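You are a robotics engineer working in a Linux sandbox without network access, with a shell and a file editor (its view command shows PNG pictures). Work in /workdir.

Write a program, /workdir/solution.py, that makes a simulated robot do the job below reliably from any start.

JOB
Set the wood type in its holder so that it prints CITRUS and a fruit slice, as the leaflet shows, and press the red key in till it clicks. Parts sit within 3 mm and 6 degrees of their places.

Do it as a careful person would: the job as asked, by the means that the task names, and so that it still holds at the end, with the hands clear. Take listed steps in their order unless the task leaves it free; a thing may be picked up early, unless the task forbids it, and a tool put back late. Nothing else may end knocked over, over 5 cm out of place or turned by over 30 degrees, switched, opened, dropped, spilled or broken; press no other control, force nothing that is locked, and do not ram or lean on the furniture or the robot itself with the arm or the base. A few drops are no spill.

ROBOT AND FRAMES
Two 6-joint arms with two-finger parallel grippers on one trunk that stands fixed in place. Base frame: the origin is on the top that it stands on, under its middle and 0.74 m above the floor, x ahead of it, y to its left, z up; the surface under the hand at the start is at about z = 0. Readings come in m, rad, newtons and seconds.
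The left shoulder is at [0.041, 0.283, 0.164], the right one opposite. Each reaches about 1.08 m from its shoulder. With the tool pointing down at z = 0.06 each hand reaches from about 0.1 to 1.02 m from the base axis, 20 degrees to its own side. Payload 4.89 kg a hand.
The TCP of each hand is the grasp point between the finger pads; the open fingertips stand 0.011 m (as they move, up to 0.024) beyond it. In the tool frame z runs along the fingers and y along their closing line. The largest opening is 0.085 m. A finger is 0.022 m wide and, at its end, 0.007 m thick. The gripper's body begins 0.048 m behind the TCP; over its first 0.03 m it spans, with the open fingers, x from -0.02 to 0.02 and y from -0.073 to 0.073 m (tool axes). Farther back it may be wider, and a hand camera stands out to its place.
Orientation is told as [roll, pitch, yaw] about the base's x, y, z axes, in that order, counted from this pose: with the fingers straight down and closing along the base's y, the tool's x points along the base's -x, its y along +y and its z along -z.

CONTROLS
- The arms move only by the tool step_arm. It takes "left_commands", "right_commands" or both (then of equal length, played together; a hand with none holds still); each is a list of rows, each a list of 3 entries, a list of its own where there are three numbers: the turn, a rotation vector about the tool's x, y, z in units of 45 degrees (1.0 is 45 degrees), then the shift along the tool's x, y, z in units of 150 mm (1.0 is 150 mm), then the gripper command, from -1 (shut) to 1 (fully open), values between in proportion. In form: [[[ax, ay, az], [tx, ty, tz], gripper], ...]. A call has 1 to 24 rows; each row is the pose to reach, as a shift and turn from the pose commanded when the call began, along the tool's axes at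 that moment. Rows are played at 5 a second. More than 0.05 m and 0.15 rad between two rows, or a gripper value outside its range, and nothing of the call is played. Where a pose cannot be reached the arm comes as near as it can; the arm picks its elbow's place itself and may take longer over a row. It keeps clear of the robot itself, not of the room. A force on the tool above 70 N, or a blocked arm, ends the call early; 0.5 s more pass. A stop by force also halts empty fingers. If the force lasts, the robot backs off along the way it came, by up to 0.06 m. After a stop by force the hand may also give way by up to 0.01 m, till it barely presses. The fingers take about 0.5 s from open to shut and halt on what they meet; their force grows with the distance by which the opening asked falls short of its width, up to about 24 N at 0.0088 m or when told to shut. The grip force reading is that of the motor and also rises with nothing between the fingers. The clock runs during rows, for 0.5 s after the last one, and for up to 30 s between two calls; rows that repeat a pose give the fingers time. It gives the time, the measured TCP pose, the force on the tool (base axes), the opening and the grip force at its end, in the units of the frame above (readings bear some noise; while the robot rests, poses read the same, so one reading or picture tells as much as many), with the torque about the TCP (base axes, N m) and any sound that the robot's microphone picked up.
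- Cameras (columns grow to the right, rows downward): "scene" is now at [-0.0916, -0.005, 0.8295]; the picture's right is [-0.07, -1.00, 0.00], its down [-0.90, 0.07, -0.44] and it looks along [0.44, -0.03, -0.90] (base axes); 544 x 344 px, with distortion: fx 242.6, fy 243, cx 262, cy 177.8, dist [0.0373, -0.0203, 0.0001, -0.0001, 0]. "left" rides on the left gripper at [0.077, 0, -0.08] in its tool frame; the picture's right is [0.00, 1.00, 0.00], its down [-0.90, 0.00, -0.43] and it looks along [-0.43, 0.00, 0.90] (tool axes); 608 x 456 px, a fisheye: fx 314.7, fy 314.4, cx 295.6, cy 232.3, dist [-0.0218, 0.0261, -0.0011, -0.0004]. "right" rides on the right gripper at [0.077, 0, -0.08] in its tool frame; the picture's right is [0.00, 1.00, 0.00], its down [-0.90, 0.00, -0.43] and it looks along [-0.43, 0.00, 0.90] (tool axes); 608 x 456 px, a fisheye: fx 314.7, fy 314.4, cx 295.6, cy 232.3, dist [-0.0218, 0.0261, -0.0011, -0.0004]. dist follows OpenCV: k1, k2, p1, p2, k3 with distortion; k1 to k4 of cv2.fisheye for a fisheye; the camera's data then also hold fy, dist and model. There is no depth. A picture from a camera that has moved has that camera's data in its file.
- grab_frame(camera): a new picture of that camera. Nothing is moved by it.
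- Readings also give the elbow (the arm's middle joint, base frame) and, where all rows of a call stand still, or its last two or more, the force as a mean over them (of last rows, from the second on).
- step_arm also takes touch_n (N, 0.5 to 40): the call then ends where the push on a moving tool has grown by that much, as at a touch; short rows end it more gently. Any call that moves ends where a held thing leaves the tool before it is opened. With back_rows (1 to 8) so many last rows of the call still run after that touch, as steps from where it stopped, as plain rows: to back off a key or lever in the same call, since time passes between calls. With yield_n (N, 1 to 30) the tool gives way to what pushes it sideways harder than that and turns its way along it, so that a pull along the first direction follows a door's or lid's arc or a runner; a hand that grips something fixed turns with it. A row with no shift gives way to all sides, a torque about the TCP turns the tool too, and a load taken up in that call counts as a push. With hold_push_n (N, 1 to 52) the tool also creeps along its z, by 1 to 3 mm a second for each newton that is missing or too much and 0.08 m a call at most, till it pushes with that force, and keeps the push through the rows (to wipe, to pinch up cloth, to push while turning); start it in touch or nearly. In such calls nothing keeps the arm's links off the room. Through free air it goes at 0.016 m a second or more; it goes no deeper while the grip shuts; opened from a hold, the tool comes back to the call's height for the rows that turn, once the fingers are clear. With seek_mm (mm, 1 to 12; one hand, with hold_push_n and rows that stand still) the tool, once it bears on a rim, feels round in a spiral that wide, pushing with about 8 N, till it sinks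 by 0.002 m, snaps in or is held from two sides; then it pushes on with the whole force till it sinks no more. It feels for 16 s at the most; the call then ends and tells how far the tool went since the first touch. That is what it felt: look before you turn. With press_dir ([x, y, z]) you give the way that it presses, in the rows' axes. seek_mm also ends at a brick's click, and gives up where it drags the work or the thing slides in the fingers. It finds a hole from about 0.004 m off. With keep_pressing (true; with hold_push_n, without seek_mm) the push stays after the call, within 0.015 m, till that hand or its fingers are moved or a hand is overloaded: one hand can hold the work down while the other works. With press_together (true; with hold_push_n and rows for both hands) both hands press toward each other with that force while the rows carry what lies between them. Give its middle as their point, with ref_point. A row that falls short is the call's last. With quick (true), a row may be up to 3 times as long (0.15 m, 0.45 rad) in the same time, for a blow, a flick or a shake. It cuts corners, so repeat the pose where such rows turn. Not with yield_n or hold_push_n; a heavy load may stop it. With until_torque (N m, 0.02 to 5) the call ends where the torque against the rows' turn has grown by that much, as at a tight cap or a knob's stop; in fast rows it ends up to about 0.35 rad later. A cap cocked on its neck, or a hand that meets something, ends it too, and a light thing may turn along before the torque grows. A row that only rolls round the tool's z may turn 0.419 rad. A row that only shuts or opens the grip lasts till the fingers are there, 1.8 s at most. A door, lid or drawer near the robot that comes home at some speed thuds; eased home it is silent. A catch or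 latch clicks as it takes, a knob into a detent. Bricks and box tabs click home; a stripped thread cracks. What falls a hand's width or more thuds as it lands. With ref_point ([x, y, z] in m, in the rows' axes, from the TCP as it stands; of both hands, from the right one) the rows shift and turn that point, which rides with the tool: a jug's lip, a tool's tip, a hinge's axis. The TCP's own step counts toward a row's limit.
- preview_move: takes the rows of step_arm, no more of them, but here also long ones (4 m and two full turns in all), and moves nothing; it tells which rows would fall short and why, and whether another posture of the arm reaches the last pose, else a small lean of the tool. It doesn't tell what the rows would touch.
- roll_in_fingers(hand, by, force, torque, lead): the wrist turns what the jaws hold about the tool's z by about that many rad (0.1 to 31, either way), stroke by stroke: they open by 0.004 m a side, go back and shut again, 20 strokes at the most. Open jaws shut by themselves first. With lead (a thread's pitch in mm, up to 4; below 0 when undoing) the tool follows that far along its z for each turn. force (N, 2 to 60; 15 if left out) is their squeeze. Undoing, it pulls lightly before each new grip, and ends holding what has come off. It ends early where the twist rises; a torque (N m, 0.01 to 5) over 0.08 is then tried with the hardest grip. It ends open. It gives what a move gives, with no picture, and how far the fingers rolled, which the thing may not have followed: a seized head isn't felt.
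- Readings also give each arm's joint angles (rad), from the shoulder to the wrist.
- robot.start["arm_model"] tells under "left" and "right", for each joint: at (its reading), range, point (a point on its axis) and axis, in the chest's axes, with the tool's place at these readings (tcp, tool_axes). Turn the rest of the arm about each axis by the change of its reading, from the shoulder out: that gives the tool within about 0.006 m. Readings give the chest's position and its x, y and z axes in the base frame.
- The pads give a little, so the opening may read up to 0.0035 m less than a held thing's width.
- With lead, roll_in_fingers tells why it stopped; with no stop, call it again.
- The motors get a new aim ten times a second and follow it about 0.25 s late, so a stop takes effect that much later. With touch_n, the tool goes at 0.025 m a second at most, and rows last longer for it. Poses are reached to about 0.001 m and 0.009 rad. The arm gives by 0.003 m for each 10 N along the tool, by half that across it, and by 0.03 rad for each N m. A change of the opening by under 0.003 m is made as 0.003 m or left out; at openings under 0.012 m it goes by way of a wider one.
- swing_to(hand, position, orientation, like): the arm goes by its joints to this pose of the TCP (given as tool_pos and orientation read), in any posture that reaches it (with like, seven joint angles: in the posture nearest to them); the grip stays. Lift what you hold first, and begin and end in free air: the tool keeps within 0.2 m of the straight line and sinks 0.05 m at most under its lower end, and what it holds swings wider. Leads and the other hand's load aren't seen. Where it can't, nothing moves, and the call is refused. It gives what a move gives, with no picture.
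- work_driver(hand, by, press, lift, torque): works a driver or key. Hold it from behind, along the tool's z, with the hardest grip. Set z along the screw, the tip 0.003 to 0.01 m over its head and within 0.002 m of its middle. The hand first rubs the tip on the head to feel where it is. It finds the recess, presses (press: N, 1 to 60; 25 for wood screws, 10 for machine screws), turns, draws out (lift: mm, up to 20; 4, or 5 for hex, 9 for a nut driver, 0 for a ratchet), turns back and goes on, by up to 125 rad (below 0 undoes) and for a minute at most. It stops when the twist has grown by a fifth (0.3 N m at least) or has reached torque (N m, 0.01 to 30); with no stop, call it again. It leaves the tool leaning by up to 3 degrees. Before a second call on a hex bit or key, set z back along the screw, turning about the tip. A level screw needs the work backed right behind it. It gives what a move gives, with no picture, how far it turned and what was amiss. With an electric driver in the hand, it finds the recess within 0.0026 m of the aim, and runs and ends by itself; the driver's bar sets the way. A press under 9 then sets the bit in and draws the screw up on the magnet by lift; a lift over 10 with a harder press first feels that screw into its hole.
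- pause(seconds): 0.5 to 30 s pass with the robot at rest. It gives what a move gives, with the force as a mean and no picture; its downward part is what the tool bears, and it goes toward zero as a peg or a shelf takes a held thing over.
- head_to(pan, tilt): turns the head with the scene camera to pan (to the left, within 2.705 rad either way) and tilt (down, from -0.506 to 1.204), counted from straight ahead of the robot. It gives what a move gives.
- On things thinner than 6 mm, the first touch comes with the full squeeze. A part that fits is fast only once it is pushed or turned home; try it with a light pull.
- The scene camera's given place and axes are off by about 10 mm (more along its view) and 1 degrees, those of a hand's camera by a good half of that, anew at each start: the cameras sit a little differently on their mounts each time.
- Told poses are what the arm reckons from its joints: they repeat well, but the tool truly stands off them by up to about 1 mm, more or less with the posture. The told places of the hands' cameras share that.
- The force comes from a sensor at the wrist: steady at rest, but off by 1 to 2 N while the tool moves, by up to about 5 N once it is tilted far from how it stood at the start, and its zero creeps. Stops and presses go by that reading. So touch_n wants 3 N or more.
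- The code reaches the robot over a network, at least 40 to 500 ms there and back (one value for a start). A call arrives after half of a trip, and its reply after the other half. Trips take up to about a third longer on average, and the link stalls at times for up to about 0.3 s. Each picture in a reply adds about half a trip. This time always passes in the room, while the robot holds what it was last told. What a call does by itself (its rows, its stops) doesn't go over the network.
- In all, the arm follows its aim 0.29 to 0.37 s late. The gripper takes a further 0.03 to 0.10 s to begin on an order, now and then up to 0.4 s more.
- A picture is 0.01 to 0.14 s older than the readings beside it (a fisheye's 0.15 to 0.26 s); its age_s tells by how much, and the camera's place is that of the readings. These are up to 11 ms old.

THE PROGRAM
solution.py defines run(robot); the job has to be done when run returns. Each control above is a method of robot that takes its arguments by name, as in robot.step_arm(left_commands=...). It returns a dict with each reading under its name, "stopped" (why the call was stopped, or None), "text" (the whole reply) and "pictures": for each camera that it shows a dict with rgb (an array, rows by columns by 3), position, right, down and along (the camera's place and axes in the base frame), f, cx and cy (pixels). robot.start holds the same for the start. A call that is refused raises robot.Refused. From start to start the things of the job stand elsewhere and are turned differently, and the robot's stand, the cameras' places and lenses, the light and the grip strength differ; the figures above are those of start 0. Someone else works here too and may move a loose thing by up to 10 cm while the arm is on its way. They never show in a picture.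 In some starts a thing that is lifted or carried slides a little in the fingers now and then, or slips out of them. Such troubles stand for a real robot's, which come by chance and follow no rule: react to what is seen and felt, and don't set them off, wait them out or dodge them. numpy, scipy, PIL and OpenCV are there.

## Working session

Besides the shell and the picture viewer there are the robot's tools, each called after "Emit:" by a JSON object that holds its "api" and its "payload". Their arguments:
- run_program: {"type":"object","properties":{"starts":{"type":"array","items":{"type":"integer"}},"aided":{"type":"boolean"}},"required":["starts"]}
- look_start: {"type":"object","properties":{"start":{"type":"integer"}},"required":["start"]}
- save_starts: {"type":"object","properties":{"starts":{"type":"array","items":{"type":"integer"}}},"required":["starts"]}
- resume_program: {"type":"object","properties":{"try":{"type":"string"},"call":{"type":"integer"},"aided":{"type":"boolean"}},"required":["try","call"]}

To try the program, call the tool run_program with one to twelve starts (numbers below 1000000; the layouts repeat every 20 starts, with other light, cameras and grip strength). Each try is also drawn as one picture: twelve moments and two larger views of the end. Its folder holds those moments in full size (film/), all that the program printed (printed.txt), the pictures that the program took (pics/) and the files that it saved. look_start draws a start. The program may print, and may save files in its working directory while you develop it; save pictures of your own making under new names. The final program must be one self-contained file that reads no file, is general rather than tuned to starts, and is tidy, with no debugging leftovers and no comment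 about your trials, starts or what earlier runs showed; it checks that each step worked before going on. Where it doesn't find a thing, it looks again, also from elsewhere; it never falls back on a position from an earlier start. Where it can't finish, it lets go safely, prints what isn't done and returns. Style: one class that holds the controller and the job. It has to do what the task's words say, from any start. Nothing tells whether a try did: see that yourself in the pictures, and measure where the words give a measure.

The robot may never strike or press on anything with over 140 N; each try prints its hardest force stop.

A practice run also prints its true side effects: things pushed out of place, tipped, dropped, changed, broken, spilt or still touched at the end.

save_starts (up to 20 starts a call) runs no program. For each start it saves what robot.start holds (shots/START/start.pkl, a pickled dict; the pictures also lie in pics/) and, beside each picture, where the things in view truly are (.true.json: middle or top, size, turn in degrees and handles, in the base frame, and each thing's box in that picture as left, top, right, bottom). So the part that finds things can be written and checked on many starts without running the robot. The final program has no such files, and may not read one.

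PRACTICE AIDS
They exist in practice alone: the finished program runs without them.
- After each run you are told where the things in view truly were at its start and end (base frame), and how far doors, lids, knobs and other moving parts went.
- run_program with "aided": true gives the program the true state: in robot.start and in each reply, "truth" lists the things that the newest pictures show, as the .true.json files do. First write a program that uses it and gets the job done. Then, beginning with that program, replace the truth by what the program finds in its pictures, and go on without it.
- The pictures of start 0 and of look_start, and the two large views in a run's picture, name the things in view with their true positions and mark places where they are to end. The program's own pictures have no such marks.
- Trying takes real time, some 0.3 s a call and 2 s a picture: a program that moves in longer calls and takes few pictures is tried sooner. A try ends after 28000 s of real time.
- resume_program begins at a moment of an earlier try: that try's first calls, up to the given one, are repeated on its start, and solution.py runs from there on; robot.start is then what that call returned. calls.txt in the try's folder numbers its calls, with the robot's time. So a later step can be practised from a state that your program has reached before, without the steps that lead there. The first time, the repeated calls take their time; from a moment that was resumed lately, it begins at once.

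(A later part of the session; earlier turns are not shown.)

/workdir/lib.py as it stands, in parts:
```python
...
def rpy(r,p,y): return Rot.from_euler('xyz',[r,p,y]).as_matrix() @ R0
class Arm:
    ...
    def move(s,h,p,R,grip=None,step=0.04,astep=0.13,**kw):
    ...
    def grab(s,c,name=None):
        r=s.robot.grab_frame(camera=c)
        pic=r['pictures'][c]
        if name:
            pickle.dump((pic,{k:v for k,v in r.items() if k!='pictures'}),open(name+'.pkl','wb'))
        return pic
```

```bash
cd /workdir; ls -R runs/003_start0; cut -c1-300 runs/003_start0/printed.txt; cat runs/003_start0/calls.txt | cut -c1-200
```

```text
runs/003_start0:
calls.txt
film
film.png
g0.pkl
g1.pkl
g2_-0.07.pkl
g2_-0.19.pkl
g2_0.04.pkl
g3_-0.07.pkl
g3_-0.19.pkl
g3_0.04.pkl
g4.pkl
g5.pkl
g6.pkl
pics
printed.txt
solution.py

runs/003_start0/film:
00_0s.png
01_0s.png
02_6s.png
03_6s.png
04_13s.png
05_13s.png
06_19s.png
07_19s.png
08_28s.png
09_28s.png
10_29s.png
11_29s.png

runs/003_start0/pics:
000_left.json
000_left.png
000_right.json
000_right.png
000_scene.json
000_scene.png
003_right.json
003_right.png
006_right.json
006_right.png
008_right.json
008_right.png
010_right.json
010_right.png
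013_right.json
013_right.png
015_right.json
015_right.png
017_right.json
017_right.png
020_right.json
020_right.png
022_right.json
022_right.png
024_right.json
024_right.png
027_right.json
027_right.png
[{'name': 'letter c block', 'centre': [0.287, 0.096, 0.012], 'size': [0.021, 0.03, 0.023], 'yaw': 159.0, 'tilt': 0, 'foot_top_z': [0.0, 0.023]}, {'name': 'letter i block', 'centre': [0.42, -0.209, 0.012], 'size': [0.013, 0.03, 0.023], 'yaw': 40.0, 'tilt': 0, 'foot_top_z': [0.0, 0.023]}, {'name': 'le
right move [ 0.5   -0.258  0.33 ] err [-0.0003 -0.0006 -0.0003] [ 0.    -0.002  0.   ] None 1.6 []
right move [ 0.35 -0.1   0.25] err [-0.0007  0.0012  0.0008] [-0.003 -0.002  0.002] None 3.7 []
clock: 3.7
left_tool_pos: [0.5149, 0.2223, 0.3524]
left_orientation: [-0.002, 0.002, 0.0]
left_wrist_force: [0.0, 0.2, -0.3]
left_wrist_torque: [-0.02, 0.01, 0.01]
left_opening: 0.0853
left_grasp_force: 0.0
left_joint angles: [0.136, -0.033, 0.0, 1.59, 1.555, 1.569, 0.134]
left_elbow: [0.0447, 0.4149, 0.5889]
right_tool_pos: [0.3493, -0.0988, 0.2508]
right_orientation: [-0.003, -0.002, 0.002]
right_wrist_force: [0.4, 0.0, 0.5]
right_wrist_torque: [0.04, 0.06, 0.0]
right_opening: 0.0853
right_grasp_force: 0.1
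right_joint angles: [0.524, -0.166, 0.0, 1.97, 1.805, 1.574, 0.524]
right_elbow: [-0.004, -0.4488, 0.5829]
right joints allow a turn about the tool's z of: [2.443, -3.491]
chest position: [-0.0001, 0.0, 0.164]
chest axes: [[1.0, 0.0, 0.0], [0.0, 1.0, 0.0], [0.0, 0.0, 1.0]]
head pan, tilt: [-0.073, 1.117]
right move [ 0.33  -0.075  0.2  ] err [ 0.0006 -0.0005 -0.0004] [0.    0.007 0.   ] None 6.1 []
right move [ 0.44 -0.19  0.19] err [-0.0001 -0.0007  0.0005] [ 0.0053 -0.003   0.0025] None 8.4 []
right move [ 0.42 -0.19  0.09] err [ 0.      0.0005 -0.0002] [-0.    -0.002 -0.007] None 10.6 []
right move [ 0.44  -0.075  0.19 ] err [-0.0004  0.0003  0.0002] [-0.0031 -0.     -0.0026] None 12.8 []
right move [ 0.42  -0.075  0.09 ] err [ 0.0005 -0.0002 -0.0009] [-0.     0.003  0.004] None 14.8 []
right move [0.44 0.04 0.19] err [-0.0004 -0.0003  0.0007] [ 0.0023 -0.     -0.0001] None 17.2 []
right move [0.42 0.04 0.09] err [-0.0004  0.0004 -0.0002] [-0.0017 -0.001  -0.0031] None 19.2 []
right move [ 0.3  -0.07  0.15] err [ 0.0002 -0.0008 -0.0001] [ 0.007 -0.002  0.005] None 21.6 []
right move [ 0.3  -0.07  0.06] err [ 0.0005 -0.0002  0.0003] [-0.005  0.005 -0.003] None 23.6 []
right move [ 0.3  -0.07  0.06] err [ 0.0002 -0.0004  0.    ] [-0.005  -0.003   0.0022] None 27.6 []
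{'stopped': None, 'text': 'every row is in reach', 'every row is in reach': '', 'truth': [{'name': 'letter c block', 'centre': [0.287, 0.096, 0.012], 'size': [0.021, 0.03, 0.023], 'yaw': 159.0, 'tilt': 0, 'foot_top_z': [0.0, 0.023]}, {'name': 'letter i block', 'centre': [0.42, -0.209, 0.012], 'size'
1 1.6 s step_arm
2 3.7 s step_arm
3 4.0 s grab_frame
4 6.1 s step_arm
5 6.5 s grab_frame
6 8.4 s step_arm
7 8.8 s grab_frame
8 10.6 s step_arm
9 10.9 s grab_frame
10 12.8 s step_arm
11 13.2 s grab_frame
12 14.8 s step_arm
13 15.2 s grab_frame
14 17.2 s step_arm
15 17.6 s grab_frame
16 19.2 s step_arm
17 19.6 s grab_frame
18 21.6 s step_arm
19 21.9 s grab_frame
20 23.6 s step_arm
21 23.9 s grab_frame
22 27.6 s step_arm
23 28.0 s grab_frame
24 28.5 s preview_move
```

View /workdir/runs/003_start0/film.png

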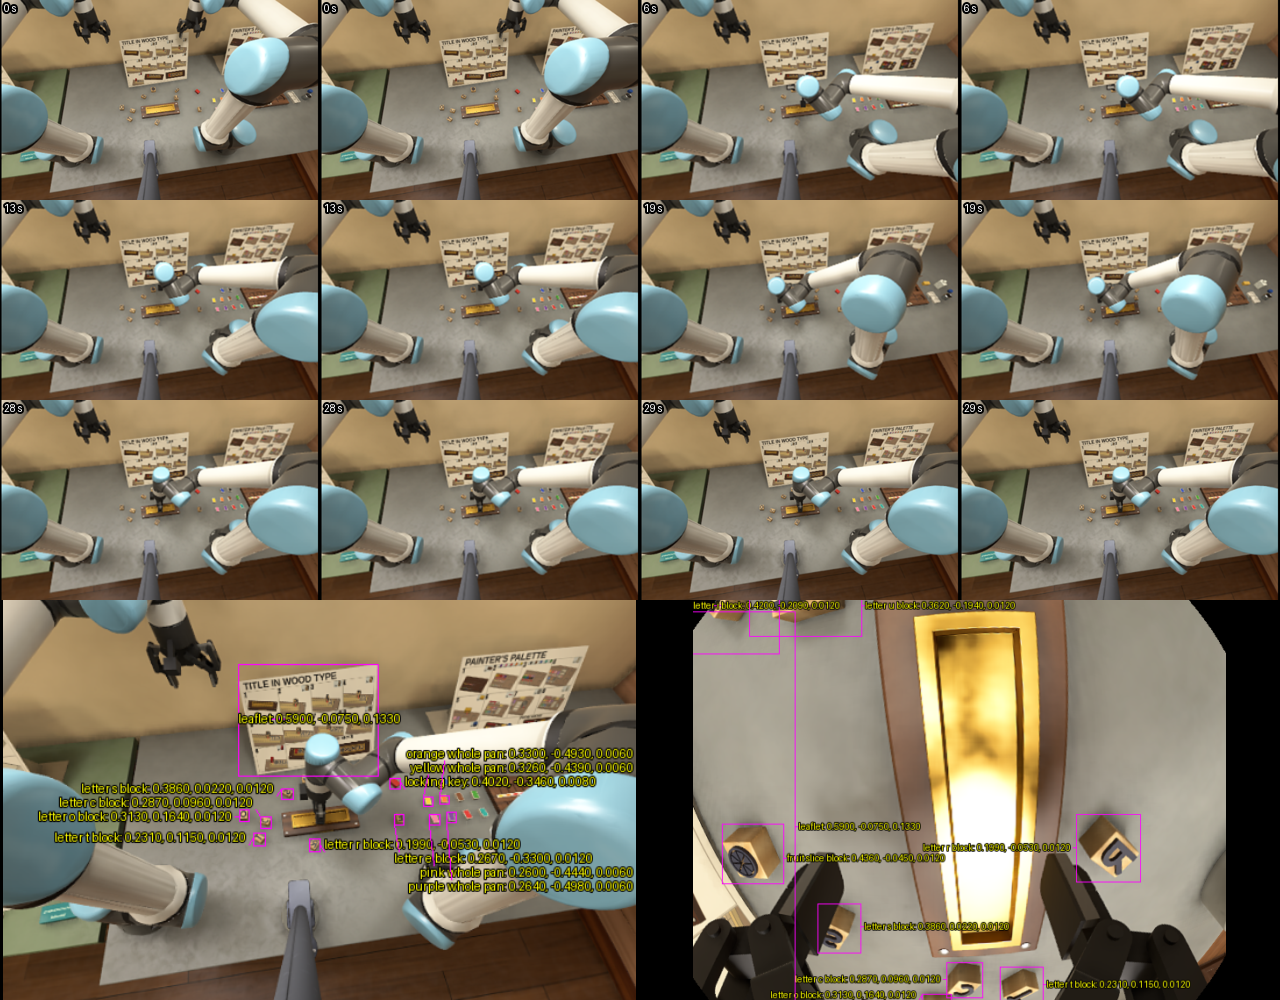

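```bash
cd /workdir; python3 -c "
import cv2,numpy as np
P='runs/003_start0/pics/'
L=lambda n: cv2.imread(P+'%03d_right.png'%n)[::-1,::-1]
cv2.imwrite('v/a.png',np.vstack([np.hstack([L(n) for n in (17,13,8)]),np.hstack([L(n) for n in (20,15,10)])]))
cv2.imwrite('v/b.png',np.vstack([np.hstack([L(n) for n in (3,6)]),np.hstack([L(n) for n in (22,24)])]))
"
```

```text
(no output)
```

View /workdir/v/a.png

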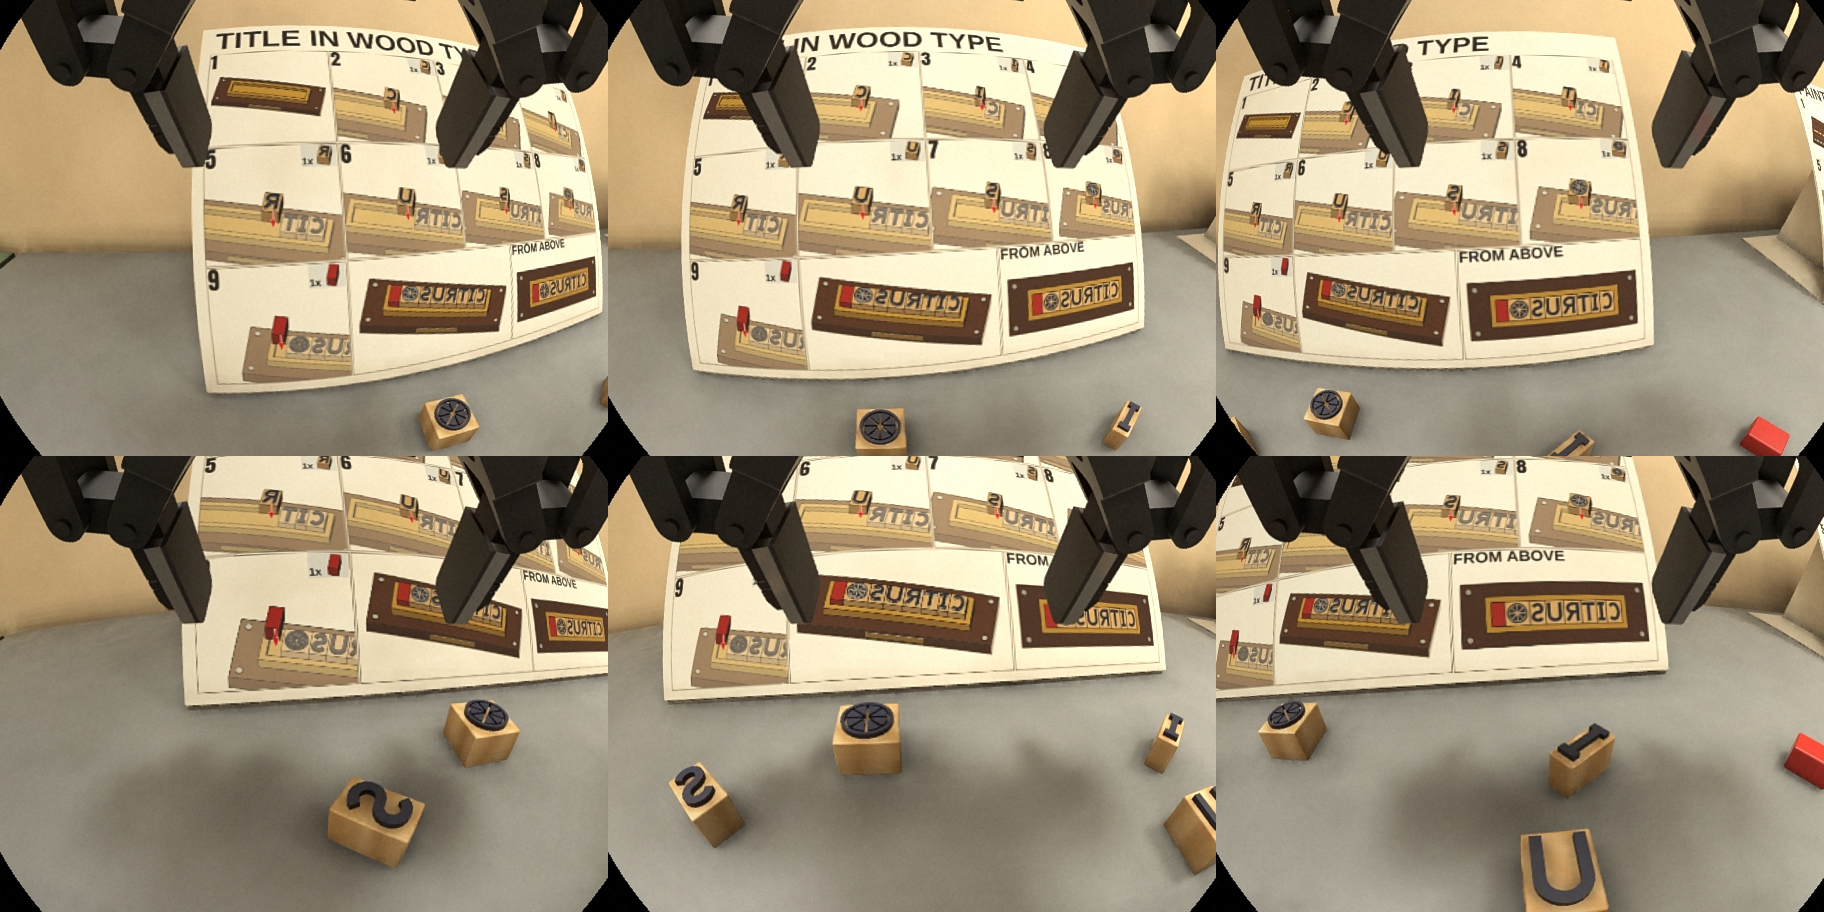

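View /workdir/v/b.png

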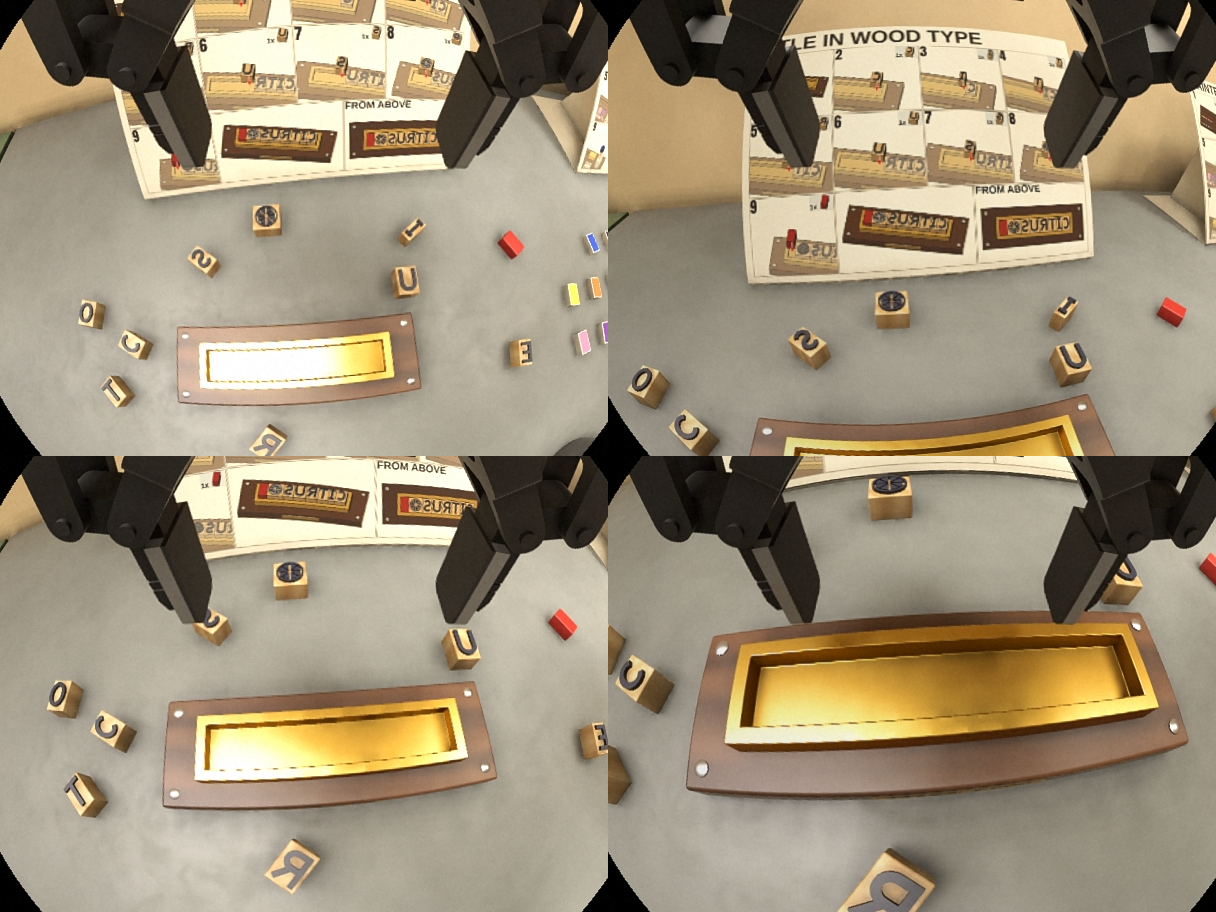

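```bash
cd /workdir; python3 -c "
import cv2,numpy as np
P='runs/003_start0/pics/'
L=lambda n: cv2.imread(P+'%03d_right.png'%n)[::-1,::-1]
z=lambda im,x,y,w,h,k: cv2.resize(np.ascontiguousarray(im[y:y+h,x:x+w]),None,fx=k,fy=k,interpolation=cv2.INTER_CUBIC)
a=z(L(20),180,85,360,170,4); b=z(L(10),90,85,360,170,4)
cv2.imwrite('v/a.png',np.vstack([a,b]))
cv2.imwrite('v/b.png',z(L(13),80,30,460,340,3))
"
```

```text
(no output)
```

View /workdir/v/a.png

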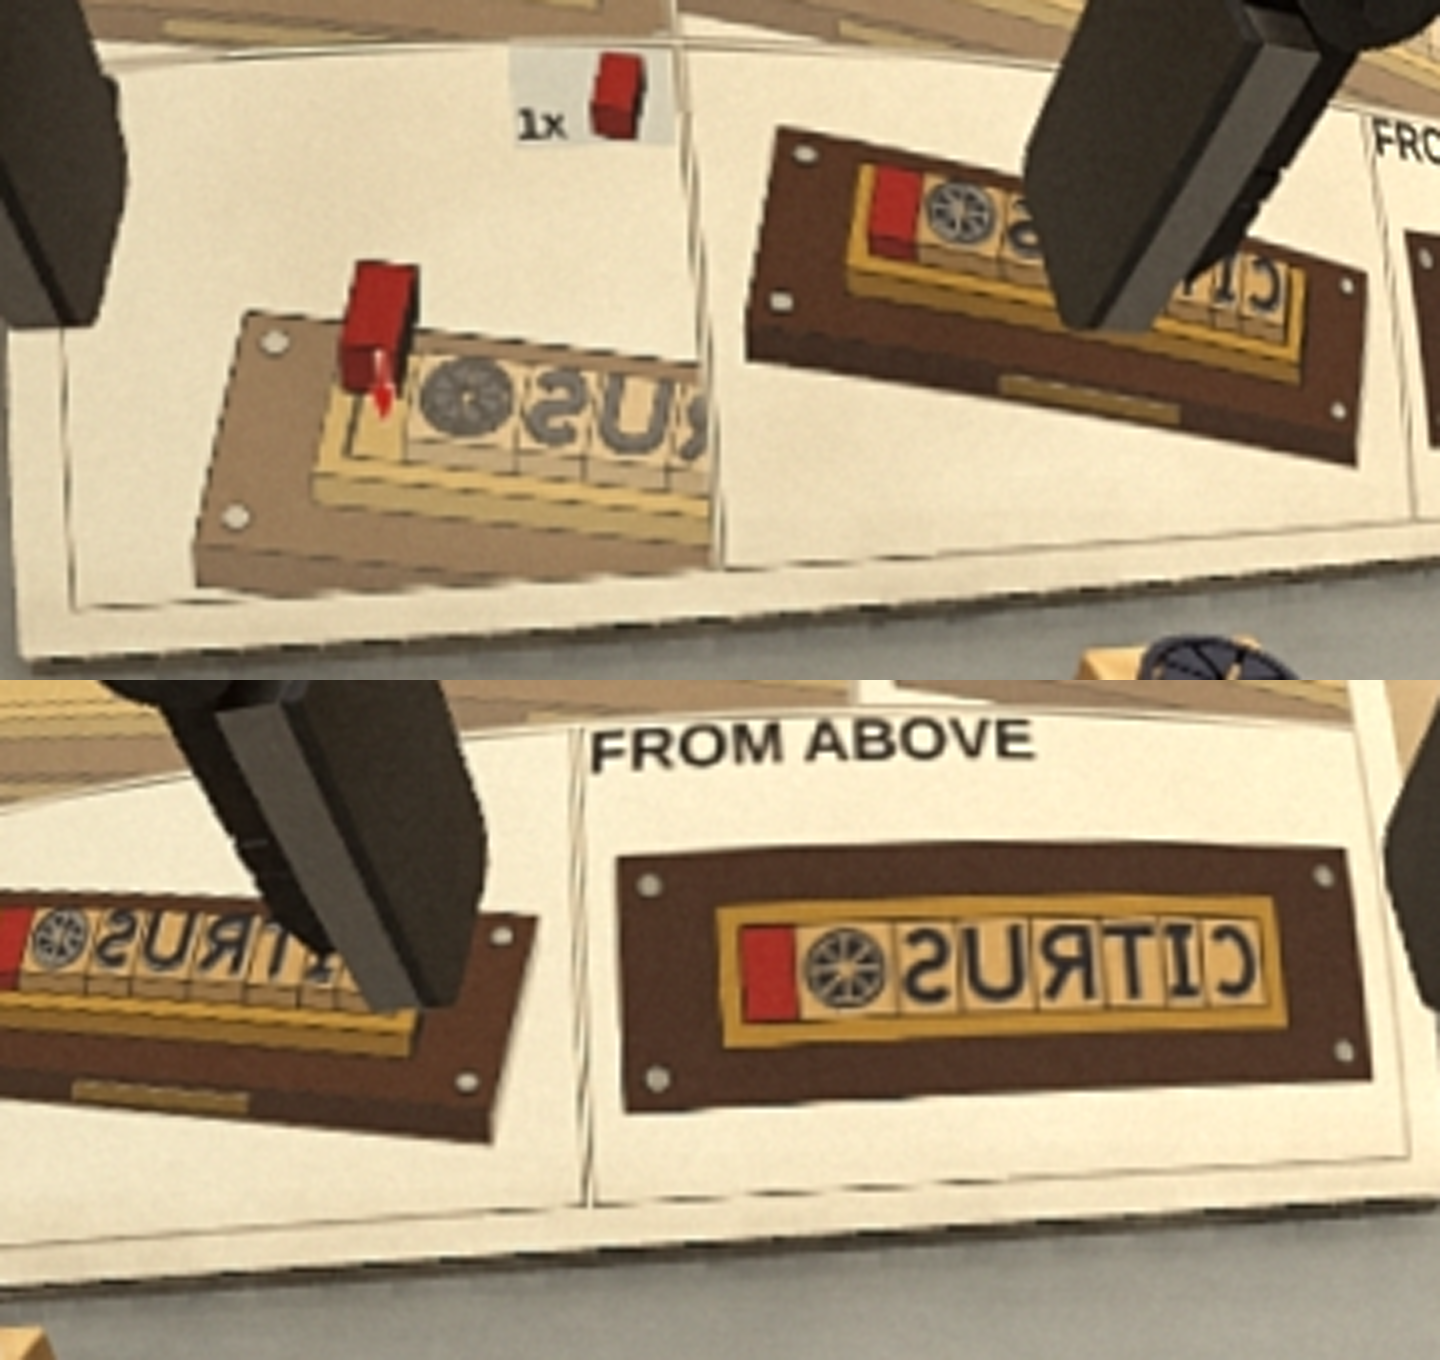

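View /workdir/v/b.png

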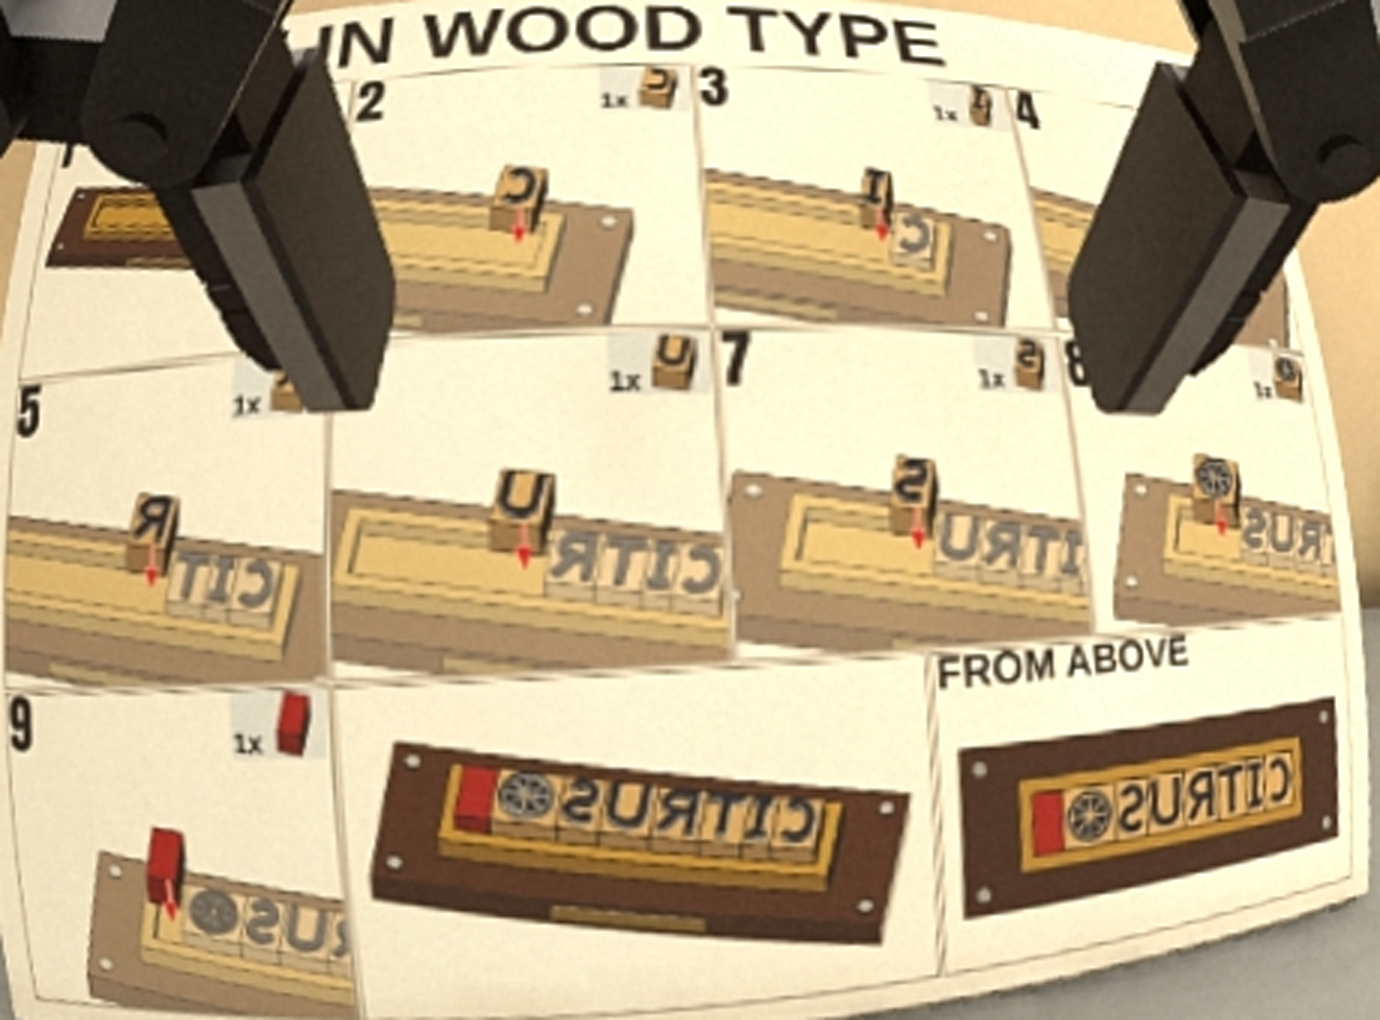

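```bash
cd /workdir; cat lib.py > solution.py; cat >> solution.py <<'EOF'
def run(robot):
    a=Arm(robot)
    h='right'
    def look(name,target,yaw,pitch,dist,back=0.0):
        R=rpy(0,pitch,yaw)
        cam=np.array([0.077,0,-0.08]); al=np.array([-0.43,0,0.9]); al/=np.linalg.norm(al)
        d=np.array([0.9,0,0.43])
        v=al+back*d; v/=np.linalg.norm(v)
        p=np.array(target)-R@(cam+v*dist)
        a.move(h,p,R); a.move(h,p,R)
        a.grab(h,name)
    a.move(h,[0.42,-0.258,0.33],rpy(0,0,0))
    a.move(h,[0.35,-0.1,0.2],rpy(0,0,0))
    H=[0.3,-0.07,0.02]
    k=0
    for yaw in (0,0.8,1.57,2.2,0.8,0,-0.8,-1.57,-2.4,-3.1,-1.57):
        look('h%02d'%k,H,yaw,0.0 if k not in (4,5,10) else 0.44,0.16); k+=1
    look('h%02d'%k,H,0,0,0.2); k+=1
    look('h%02d'%k,[0.26,-0.07,0.01],0,-0.4,0.14,0.25); k+=1
    a.move(h,[0.35,-0.2,0.12],rpy(0,0,0))
    K=[0.402,-0.346,0.008]
    k=0
    for yaw,pitch in ((0.7,0.44),(0.7,0),(2.27,0),(0.7,0),(-0.87,0),(-2.44,0),(-0.87,0.44)):
        look('k%02d'%k,K,yaw,pitch,0.115,0.3); k+=1
    a.move(h,[0.35,-0.25,0.12],rpy(0,0,0))
    for n,P in dict(e=[0.267,-0.33],u=[0.362,-0.194],i=[0.42,-0.209],f=[0.436,-0.045],s=[0.386,0.022],o=[0.313,0.164],c=[0.287,0.096],t=[0.231,0.115],r=[0.199,-0.053]).items():
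        look('b_'+n,P+[0.023],0,0.6,0.125,0.15)
EOF
```

```text
(no output)
```

Emit:
{"api": "run_program", "payload": {"starts": [0], "aided": true}}

```text
start 0: the program ran to its end; ended at 123 s after 91 calls; force stops 2, the hardest at 105 N; side effects: none; picture: runs/004_start0/film.png
truly, at the start (base frame, m): letter c block middle [0.287, 0.096, 0.012], turned 159.0 degrees; letter i block middle [0.42, -0.209, 0.012], turned 40.0 degrees; letter t block middle [0.231, 0.115, 0.012], turned -38.0 degrees; letter r block middle [0.199, -0.053, 0.012], turned -125.0 degrees; letter u block middle [0.362, -0.194, 0.012], turned -86.0 degrees; letter s block middle [0.386, 0.022, 0.012], turned 147.0 degrees; fruit slice block middle [0.436, -0.045, 0.012], turned 94.0 degrees; locking key middle [0.402, -0.346, 0.008], turned 130.0 degrees; leaflet middle [0.59, -0.075, 0.133], turned -84.0 degrees; letter o block middle [0.313, 0.164, 0.012], turned -91.0 degrees; blue whole pan middle [0.398, -0.516, 0.006], turned -79.0 degrees; yellow whole pan middle [0.326, -0.439, 0.006], turned -94.0 degrees; letter e block middle [0.267, -0.33, 0.012], turned -93.0 degrees
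truly, at the end (base frame, m): letter c block middle [0.289, 0.064, 0.012], turned -164.0 degrees; letter i block middle [0.42, -0.209, 0.012], turned 40.0 degrees; letter t block middle [0.231, 0.115, 0.012], turned -38.0 degrees; letter r block middle [0.199, -0.053, 0.012], turned -125.0 degrees; letter u block middle [0.362, -0.191, 0.012], turned -79.0 degrees; letter s block middle [0.386, 0.022, 0.012], turned 147.0 degrees; fruit slice block middle [0.431, -0.038, 0.012], turned 106.0 degrees; locking key middle [0.402, -0.346, 0.008], turned 130.0 degrees; letter o block middle [0.308, 0.174, 0.012], turned -100.0 degrees; letter e block middle [0.267, -0.33, 0.012], turned -93.0 degrees; leaflet middle [0.637, -0.024, 0.133], turned -86.0 degrees; pink whole pan middle [0.26, -0.444, 0.006], turned -83.0 degrees; yellow whole pan middle [0.326, -0.439, 0.006], turned -94.0 degrees
4.3 []
right move [ 0.4458 -0.3979  0.0132] err [ 0.0008 -0.0005  0.0013] [-0.0046 -0.0039 -0.005 ] None 88.3 []
right move [ 0.4458 -0.3979  0.0132] err [ 0.0005 -0.0002  0.0013] [-0.0004 -0.0027  0.0051] None 89.5 []
right move [ 0.35 -0.25  0.12] err [-0.0008  0.0007 -0.0019] [ 0.003 -0.    -0.003] None 92.4 []
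right move [ 0.3227 -0.33    0.0328] err [ 0.0004 -0.0003 -0.    ] [0.    0.004 0.   ] None 94.4 []
right move [ 0.3227 -0.33    0.0328] err [0.0006 0.0002 0.0001] [-0.0016  0.002   0.0011] None 95.5 []
right move [ 0.4177 -0.194   0.0328] err [-0.0008  0.0001  0.0007] [-0.0017 -0.005  -0.0029] None 98.1 []
right move [ 0.4177 -0.194   0.0328] err [ 0.0006 -0.0002 -0.0002] [0.0016 0.002  0.0059] None 99.2 []
right move [ 0.4757 -0.209   0.0328] err [-0.0002 -0.0003  0.0006] [ 0.0025 -0.01   -0.0017] None 101.1 []
right move [ 0.4757 -0.209   0.0328] err [ 0.     -0.0003  0.0002] [-0.0033 -0.003  -0.0027] None 102.3 []
right move [ 0.4917 -0.045   0.0328] err [-0.0022  0.0014  0.0005] [ 0.0074 -0.015  -0.01  ] None 104.7 []
right move [ 0.4917 -0.045   0.0328] err [-0.0013  0.0006  0.0006] [ 0.0075 -0.015  -0.    ] None 105.8 []
right move [0.4417 0.022  0.0328] err [ 0.0025 -0.0019  0.0002] [-0.0154  0.04    0.009 ] None 108.1 []
right move [0.4417 0.022  0.0328] err [0.001  0.     0.0004] [-0.0025  0.004   0.0037] None 109.2 []
right move [0.3687 0.164  0.0328] err [-0.0009  0.     -0.0009] [ 0.0041 -0.007  -0.0048] None 111.8 []
right move [0.3687 0.164  0.0328] err [-0.0001  0.      0.0004] [-0.0017  0.004   0.0051] None 112.9 []
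right move [0.3427 0.096  0.0328] err [-0.0001 -0.0005 -0.0006] [ 0.0025  0.004  -0.0067] None 114.7 []
right move [0.3427 0.096  0.0328] err [-0.0002  0.0001  0.0005] [ 0.    -0.005  0.004] None 115.9 []
right move [0.2867 0.115  0.0328] err [0.     0.0001 0.0001] [-0.0017  0.002   0.0051] None 117.7 []
right move [0.2867 0.115  0.0328] err [ 0.0001 -0.0001  0.0001] [-0.0017 -0.004  -0.0039] None 118.8 []
right move [ 0.2547 -0.053   0.0328] err [ 0.0124  0.0757 -0.0022] [0.0404 0.0006 0.0043] stopped in row 5 (right hand): the force on the tool passed its limit at 105 N (the readings are from after the stop); the commanded pose is now the measured one 121.0 []
right move [ 0.2547 -0.053   0.0328] err [0.0084 0.0244 0.0042] [ 0.0118 -0.0189  0.0112] stopped in row 2 (right hand): the force on the tool passed its limit at 81 N (the readings are from after the stop); the commanded pose is now the measured one 122.6 []
```

```bash
cd /workdir; ls runs/004_start0/*.pkl | wc -l; cut -c1-200 runs/004_start0/printed.txt | head -48; python3 -c "
import cv2,numpy as np,pickle
P='runs/004_start0/'
L=lambda n: pickle.load(open(P+n+'.pkl','rb'))[0]['rgb'][::-1,::-1,::-1]
cv2.imwrite('v/a.png',cv2.resize(np.vstack([np.hstack([L('h%02d'%(4*i+j)) for j in range(4)]) for i in range(3)]),None,fx=0.7,fy=0.7,interpolation=cv2.INTER_AREA))
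cv2.imwrite('v/b.png',np.vstack([np.hstack([L(n) for n in r]) for r in (('k00','k01','k02'),('k04','k05','h12'))]))
"
```

```text
29
right move [ 0.42  -0.258  0.33 ] err [-0.0004  0.     -0.0003] [ 0.    -0.003  0.   ] None 1.8 []
right move [ 0.35 -0.1   0.2 ] err [0.     0.     0.0002] [-0.003 -0.     0.002] None 3.9 []
right move [ 0.308  -0.07    0.0844] err [0.0001 0.0005 0.0006] [-0.001 -0.     0.002] None 5.7 []
right move [ 0.308  -0.07    0.0844] err [-0.      0.0004 -0.0003] [0.    0.    0.002] None 6.8 []
right move [ 0.3056 -0.0642  0.0844] err [-0.0001 -0.0005  0.0003] [ 0.    0.   -0.01] None 9.6 []
right move [ 0.3056 -0.0642  0.0844] err [-0.0001 -0.0005  0.0003] [ 0.     0.    -0.002] None 10.8 []
right move [ 0.3    -0.062   0.0844] err [-0.0002  0.0004 -0.0002] [0.    0.    0.003] None 13.6 []
right move [ 0.3    -0.062   0.0844] err [-0.0002  0.0006 -0.0003] [ 0.     0.    -0.001] None 14.7 []
right move [ 0.2953 -0.0635  0.0844] err [ 0.0002 -0.0007  0.0002] [0.0016 0.0012 0.006 ] None 17.1 []
right move [ 0.2953 -0.0635  0.0844] err [0.0006 0.0005 0.0004] [ 0.0016  0.0012 -0.005 ] None 18.3 []
right move [ 0.3242 -0.0451  0.0748] err [-0.0008 -0.0005 -0.0003] [-0.0027  0.0001  0.0039] None 22.1 []
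right move [ 0.3242 -0.0451  0.0748] err [ 0.0006  0.0005 -0.0005] [-0.0014  0.0014 -0.004 ] None 23.2 []
right move [ 0.3347 -0.07    0.0748] err [-0.0002  0.0002  0.0002] [ 0.0027  0.     -0.0013] None 26.0 []
right move [ 0.3347 -0.07    0.0748] err [-0.0002 -0.0007  0.0001] [0.0036 0.     0.0013] None 27.1 []
right move [ 0.3056 -0.0758  0.0844] err [0.0004 0.0005 0.0002] [ 0.0006 -0.005  -0.003 ] None 30.0 []
right move [ 0.3056 -0.0758  0.0844] err [-0.0005 -0.0002  0.0002] [0.0001 0.0057 0.008 ] None 31.1 []
right move [ 0.3    -0.078   0.0844] err [-0.0003  0.0005 -0.0001] [ 0.002 -0.005 -0.006] None 33.9 []
right move [ 0.3    -0.078   0.0844] err [ 0.0004 -0.0005 -0.0002] [-0.005  0.004  0.003] None 35.0 []
right move [ 0.2941 -0.0754  0.0844] err [ 0.0007  0.0005 -0.0002] [-0.0043 -0.0012  0.002 ] None 37.9 []
right move [ 0.2941 -0.0754  0.0844] err [-0.0004 -0.0004 -0.0001] [ 0.0056 -0.0017 -0.005 ] None 39.0 []
right move [ 0.292  -0.0703  0.0844] err [ 0.0017 -0.0055 -0.0001] [ 0.0051 -0.0045  0.679 ] None 40.6 []
right move [ 0.292  -0.0703  0.0844] err [ 0.0024 -0.0065 -0.0003] [ 0.0051 -0.0045  0.679 ] None 41.7 []
right move [ 0.3    -0.1047  0.0748] err [0.0002 0.0001 0.0003] [ 0.005   0.0018 -0.0001] None 44.7 []
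right move [ 0.3    -0.1047  0.0748] err [-0.     -0.0004  0.0004] [-0.005   0.0018 -0.0022] None 45.9 []
right move [ 0.2908 -0.07    0.1205] err [ 0.0002 -0.0003  0.    ] [ 0.002 -0.002 -0.002] None 50.0 []
right move [ 0.2908 -0.07    0.1205] err [-0.0007  0.      0.    ] [0.004 0.007 0.005] None 51.1 []
right move [ 0.2829 -0.07    0.0817] err [ 0.0005  0.0003 -0.0005] [-0.0046 -0.     -0.0019] None 53.4 []
right move [ 0.2829 -0.07    0.0817] err [-0.0005  0.0001  0.0008] [ 0.0028 -0.     -0.0018] None 54.6 []
right move [ 0.35 -0.2   0.12] err [-0.0004  0.     -0.0001] [0.002 0.    0.003] None 56.8 []
right move [ 0.454  -0.3022  0.0132] err [ 0.0012 -0.0012  0.0012] [-0.0005  0.0035 -0.0029] None 59.1 []
right move [ 0.454  -0.3022  0.0132] err [ 0.0008 -0.0007  0.0011] [-0.0015 -0.0039  0.0037] None 60.2 []
right move [ 0.4473 -0.3078  0.0416] err [-0.0014  0.001  -0.0012] [ 0.0013 -0.0015  0.    ] None 62.5 []
right move [ 0.4473 -0.3078  0.0416] err [-0.0001  0.     -0.0006] [ 0.     0.    -0.002] None 63.7 []
right move [ 0.3639 -0.3007  0.0416] err [-0.0001  0.0003 -0.0004] [-0.0023 -0.0019  0.002 ] None 67.7 []
right move [ 0.3639 -0.3007  0.0416] err [0.     0.0004 0.0004] [-0.0023 -0.0019  0.001 ] None 68.8 []
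right move [ 0.4473 -0.3078  0.0416] err [-0.     -0.0006 -0.0005] [ 0.0005  0.0056 -0.003 ] None 72.8 []
right move [ 0.4473 -0.3078  0.0416] err [-0.0001 -0.0006  0.0006] [-0.0005 -0.0056 -0.002 ] None 74.0 []
right move [ 0.4402 -0.3913  0.0416] err [ 0.0001 -0.     -0.0006] [ 0.0073  0.0022 -0.003 ] None 78.0 []
right move [ 0.4402 -0.3913  0.0416] err [0.0001 0.0004 0.0004] [-0.0026  0.0031 -0.001 ] None 79.1 []
right move [ 0.3567 -0.3842  0.0416] err [-0.0002 -0.0004 -0.0007] [0.    0.    0.003] None 83.1 []
right move [ 0.3567 -0.3842  0.0416] err [-0.0002 -0.0003  0.0003] [0.0002 0.0028 0.005 ] None 84.3 []
right move [ 0.4458 -0.3979  0.0132] err [ 0.0008 -0.0005  0.0013] [-0.0046 -0.0039 -0.005 ] None 88.3 []
right move [ 0.4458 -0.3979  0.0132] err [ 0.0005 -0.0002  0.0013] [-0.0004 -0.0027  0.0051] None 89.5 []
right move [ 0.35 -0.25  0.12] err [-0.0008  0.0007 -0.0019] [ 0.003 -0.    -0.003] None 92.4 []
right move [ 0.3227 -0.33    0.0328] err [ 0.0004 -0.0003 -0.    ] [0.    0.004 0.   ] None 94.4 []
right move [ 0.3227 -0.33    0.0328] err [0.0006 0.0002 0.0001] [-0.0016  0.002   0.0011] None 95.5 []
right move [ 0.4177 -0.194   0.0328] err [-0.0008  0.0001  0.0007] [-0.0017 -0.005  -0.0029] None 98.1 []
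right move [ 0.4177 -0.194   0.0328] err [ 0.0006 -0.0002 -0.0002] [0.0016 0.002  0.0059] None 99.2 []
```

View /workdir/v/a.png

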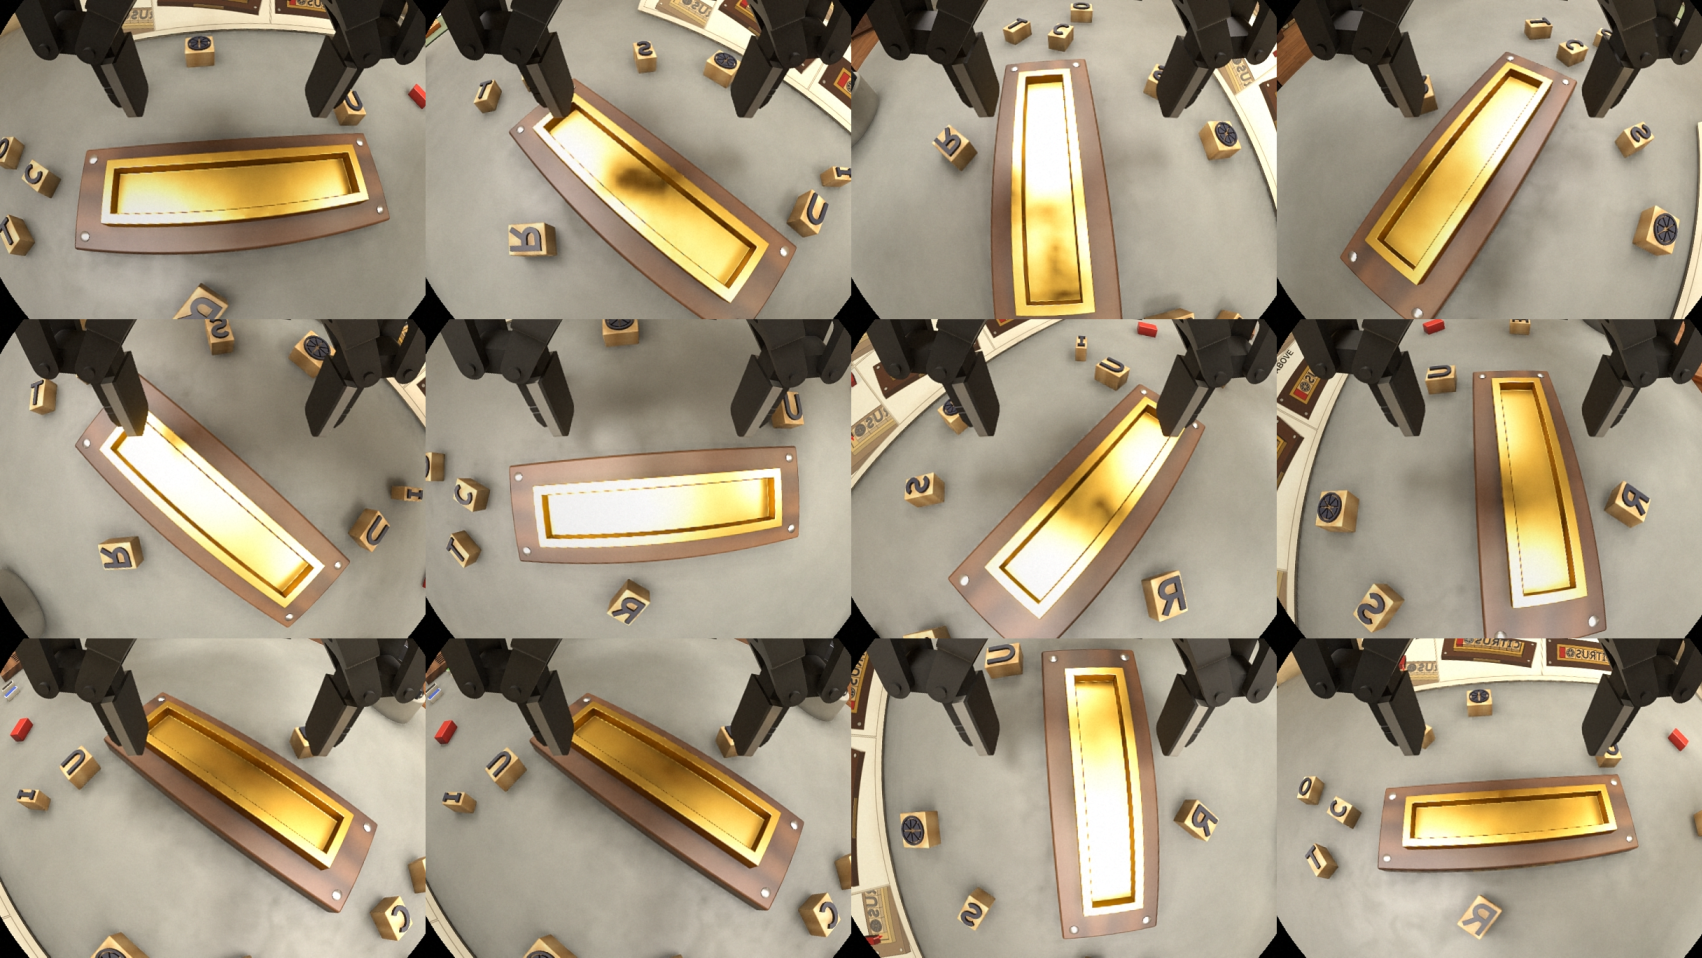

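View /workdir/v/b.png

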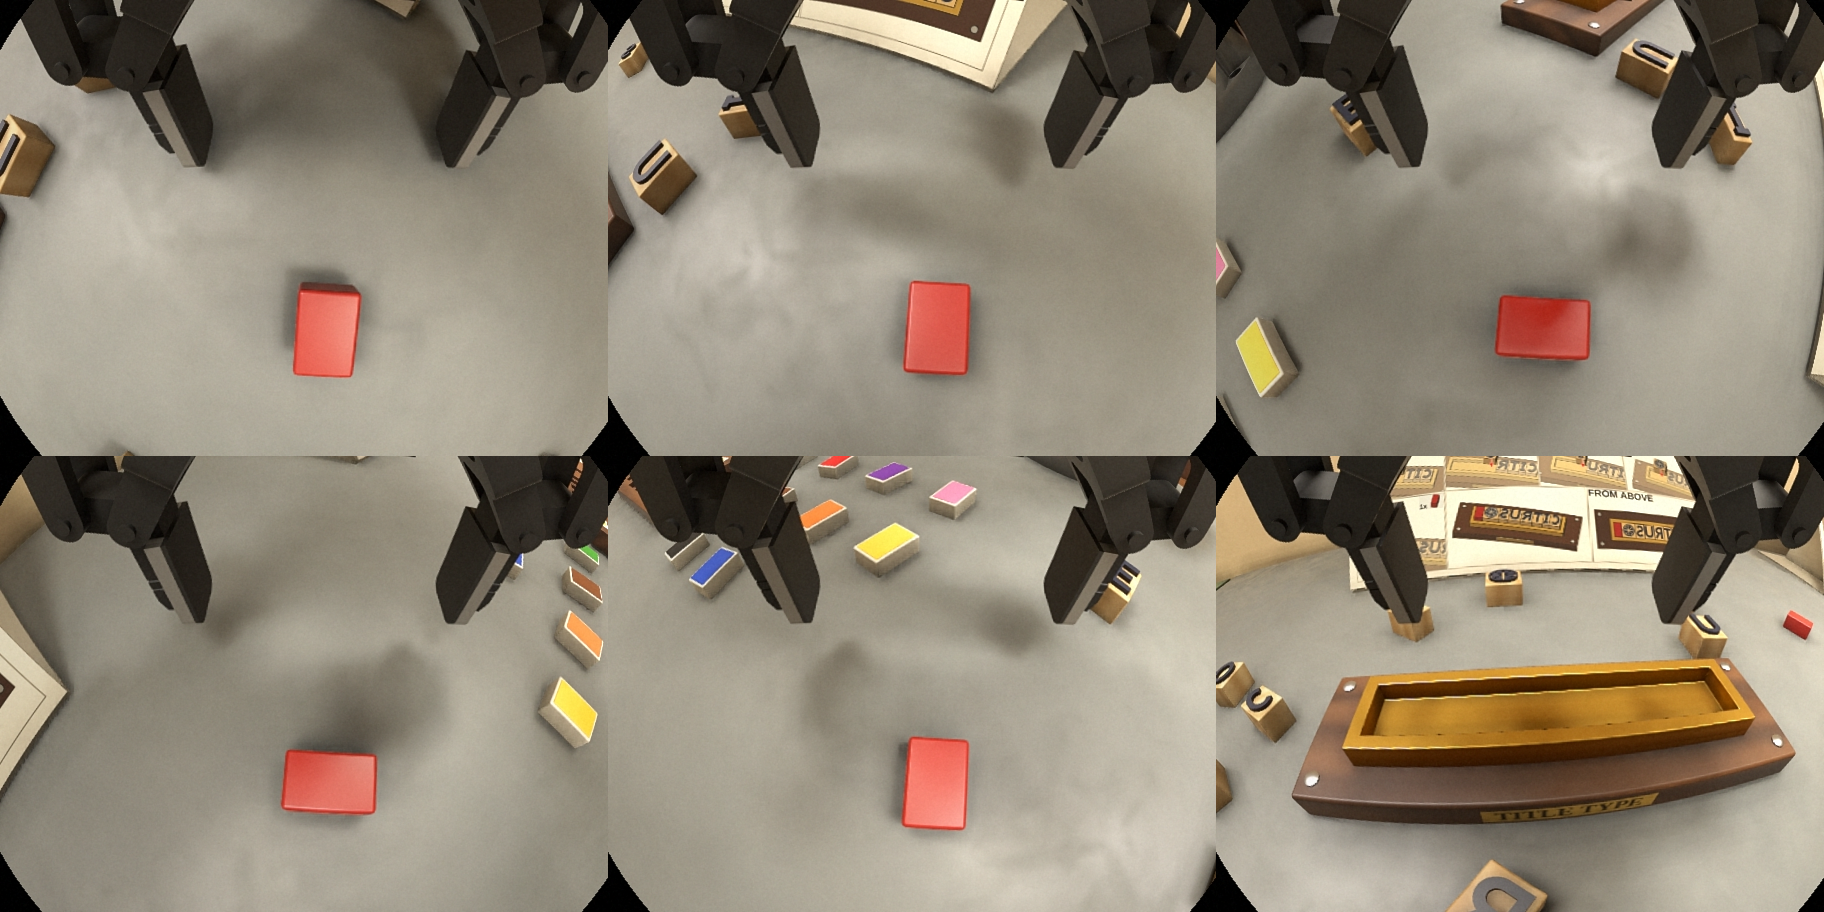

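```bash
cd /workdir; python3 -c "
import cv2,numpy as np,pickle
P='runs/004_start0/'
L=lambda n: cv2.resize(np.ascontiguousarray(pickle.load(open(P+'b_'+n+'.pkl','rb'))[0]['rgb'][::-1,::-1,::-1][190:350,230:390]),None,fx=3,fy=3,interpolation=cv2.INTER_CUBIC)
cv2.imwrite('v/a.png',np.vstack([np.hstack([L(n) for n in r]) for r in ('euif','soct')]))
"
```

```text
(no output)
```

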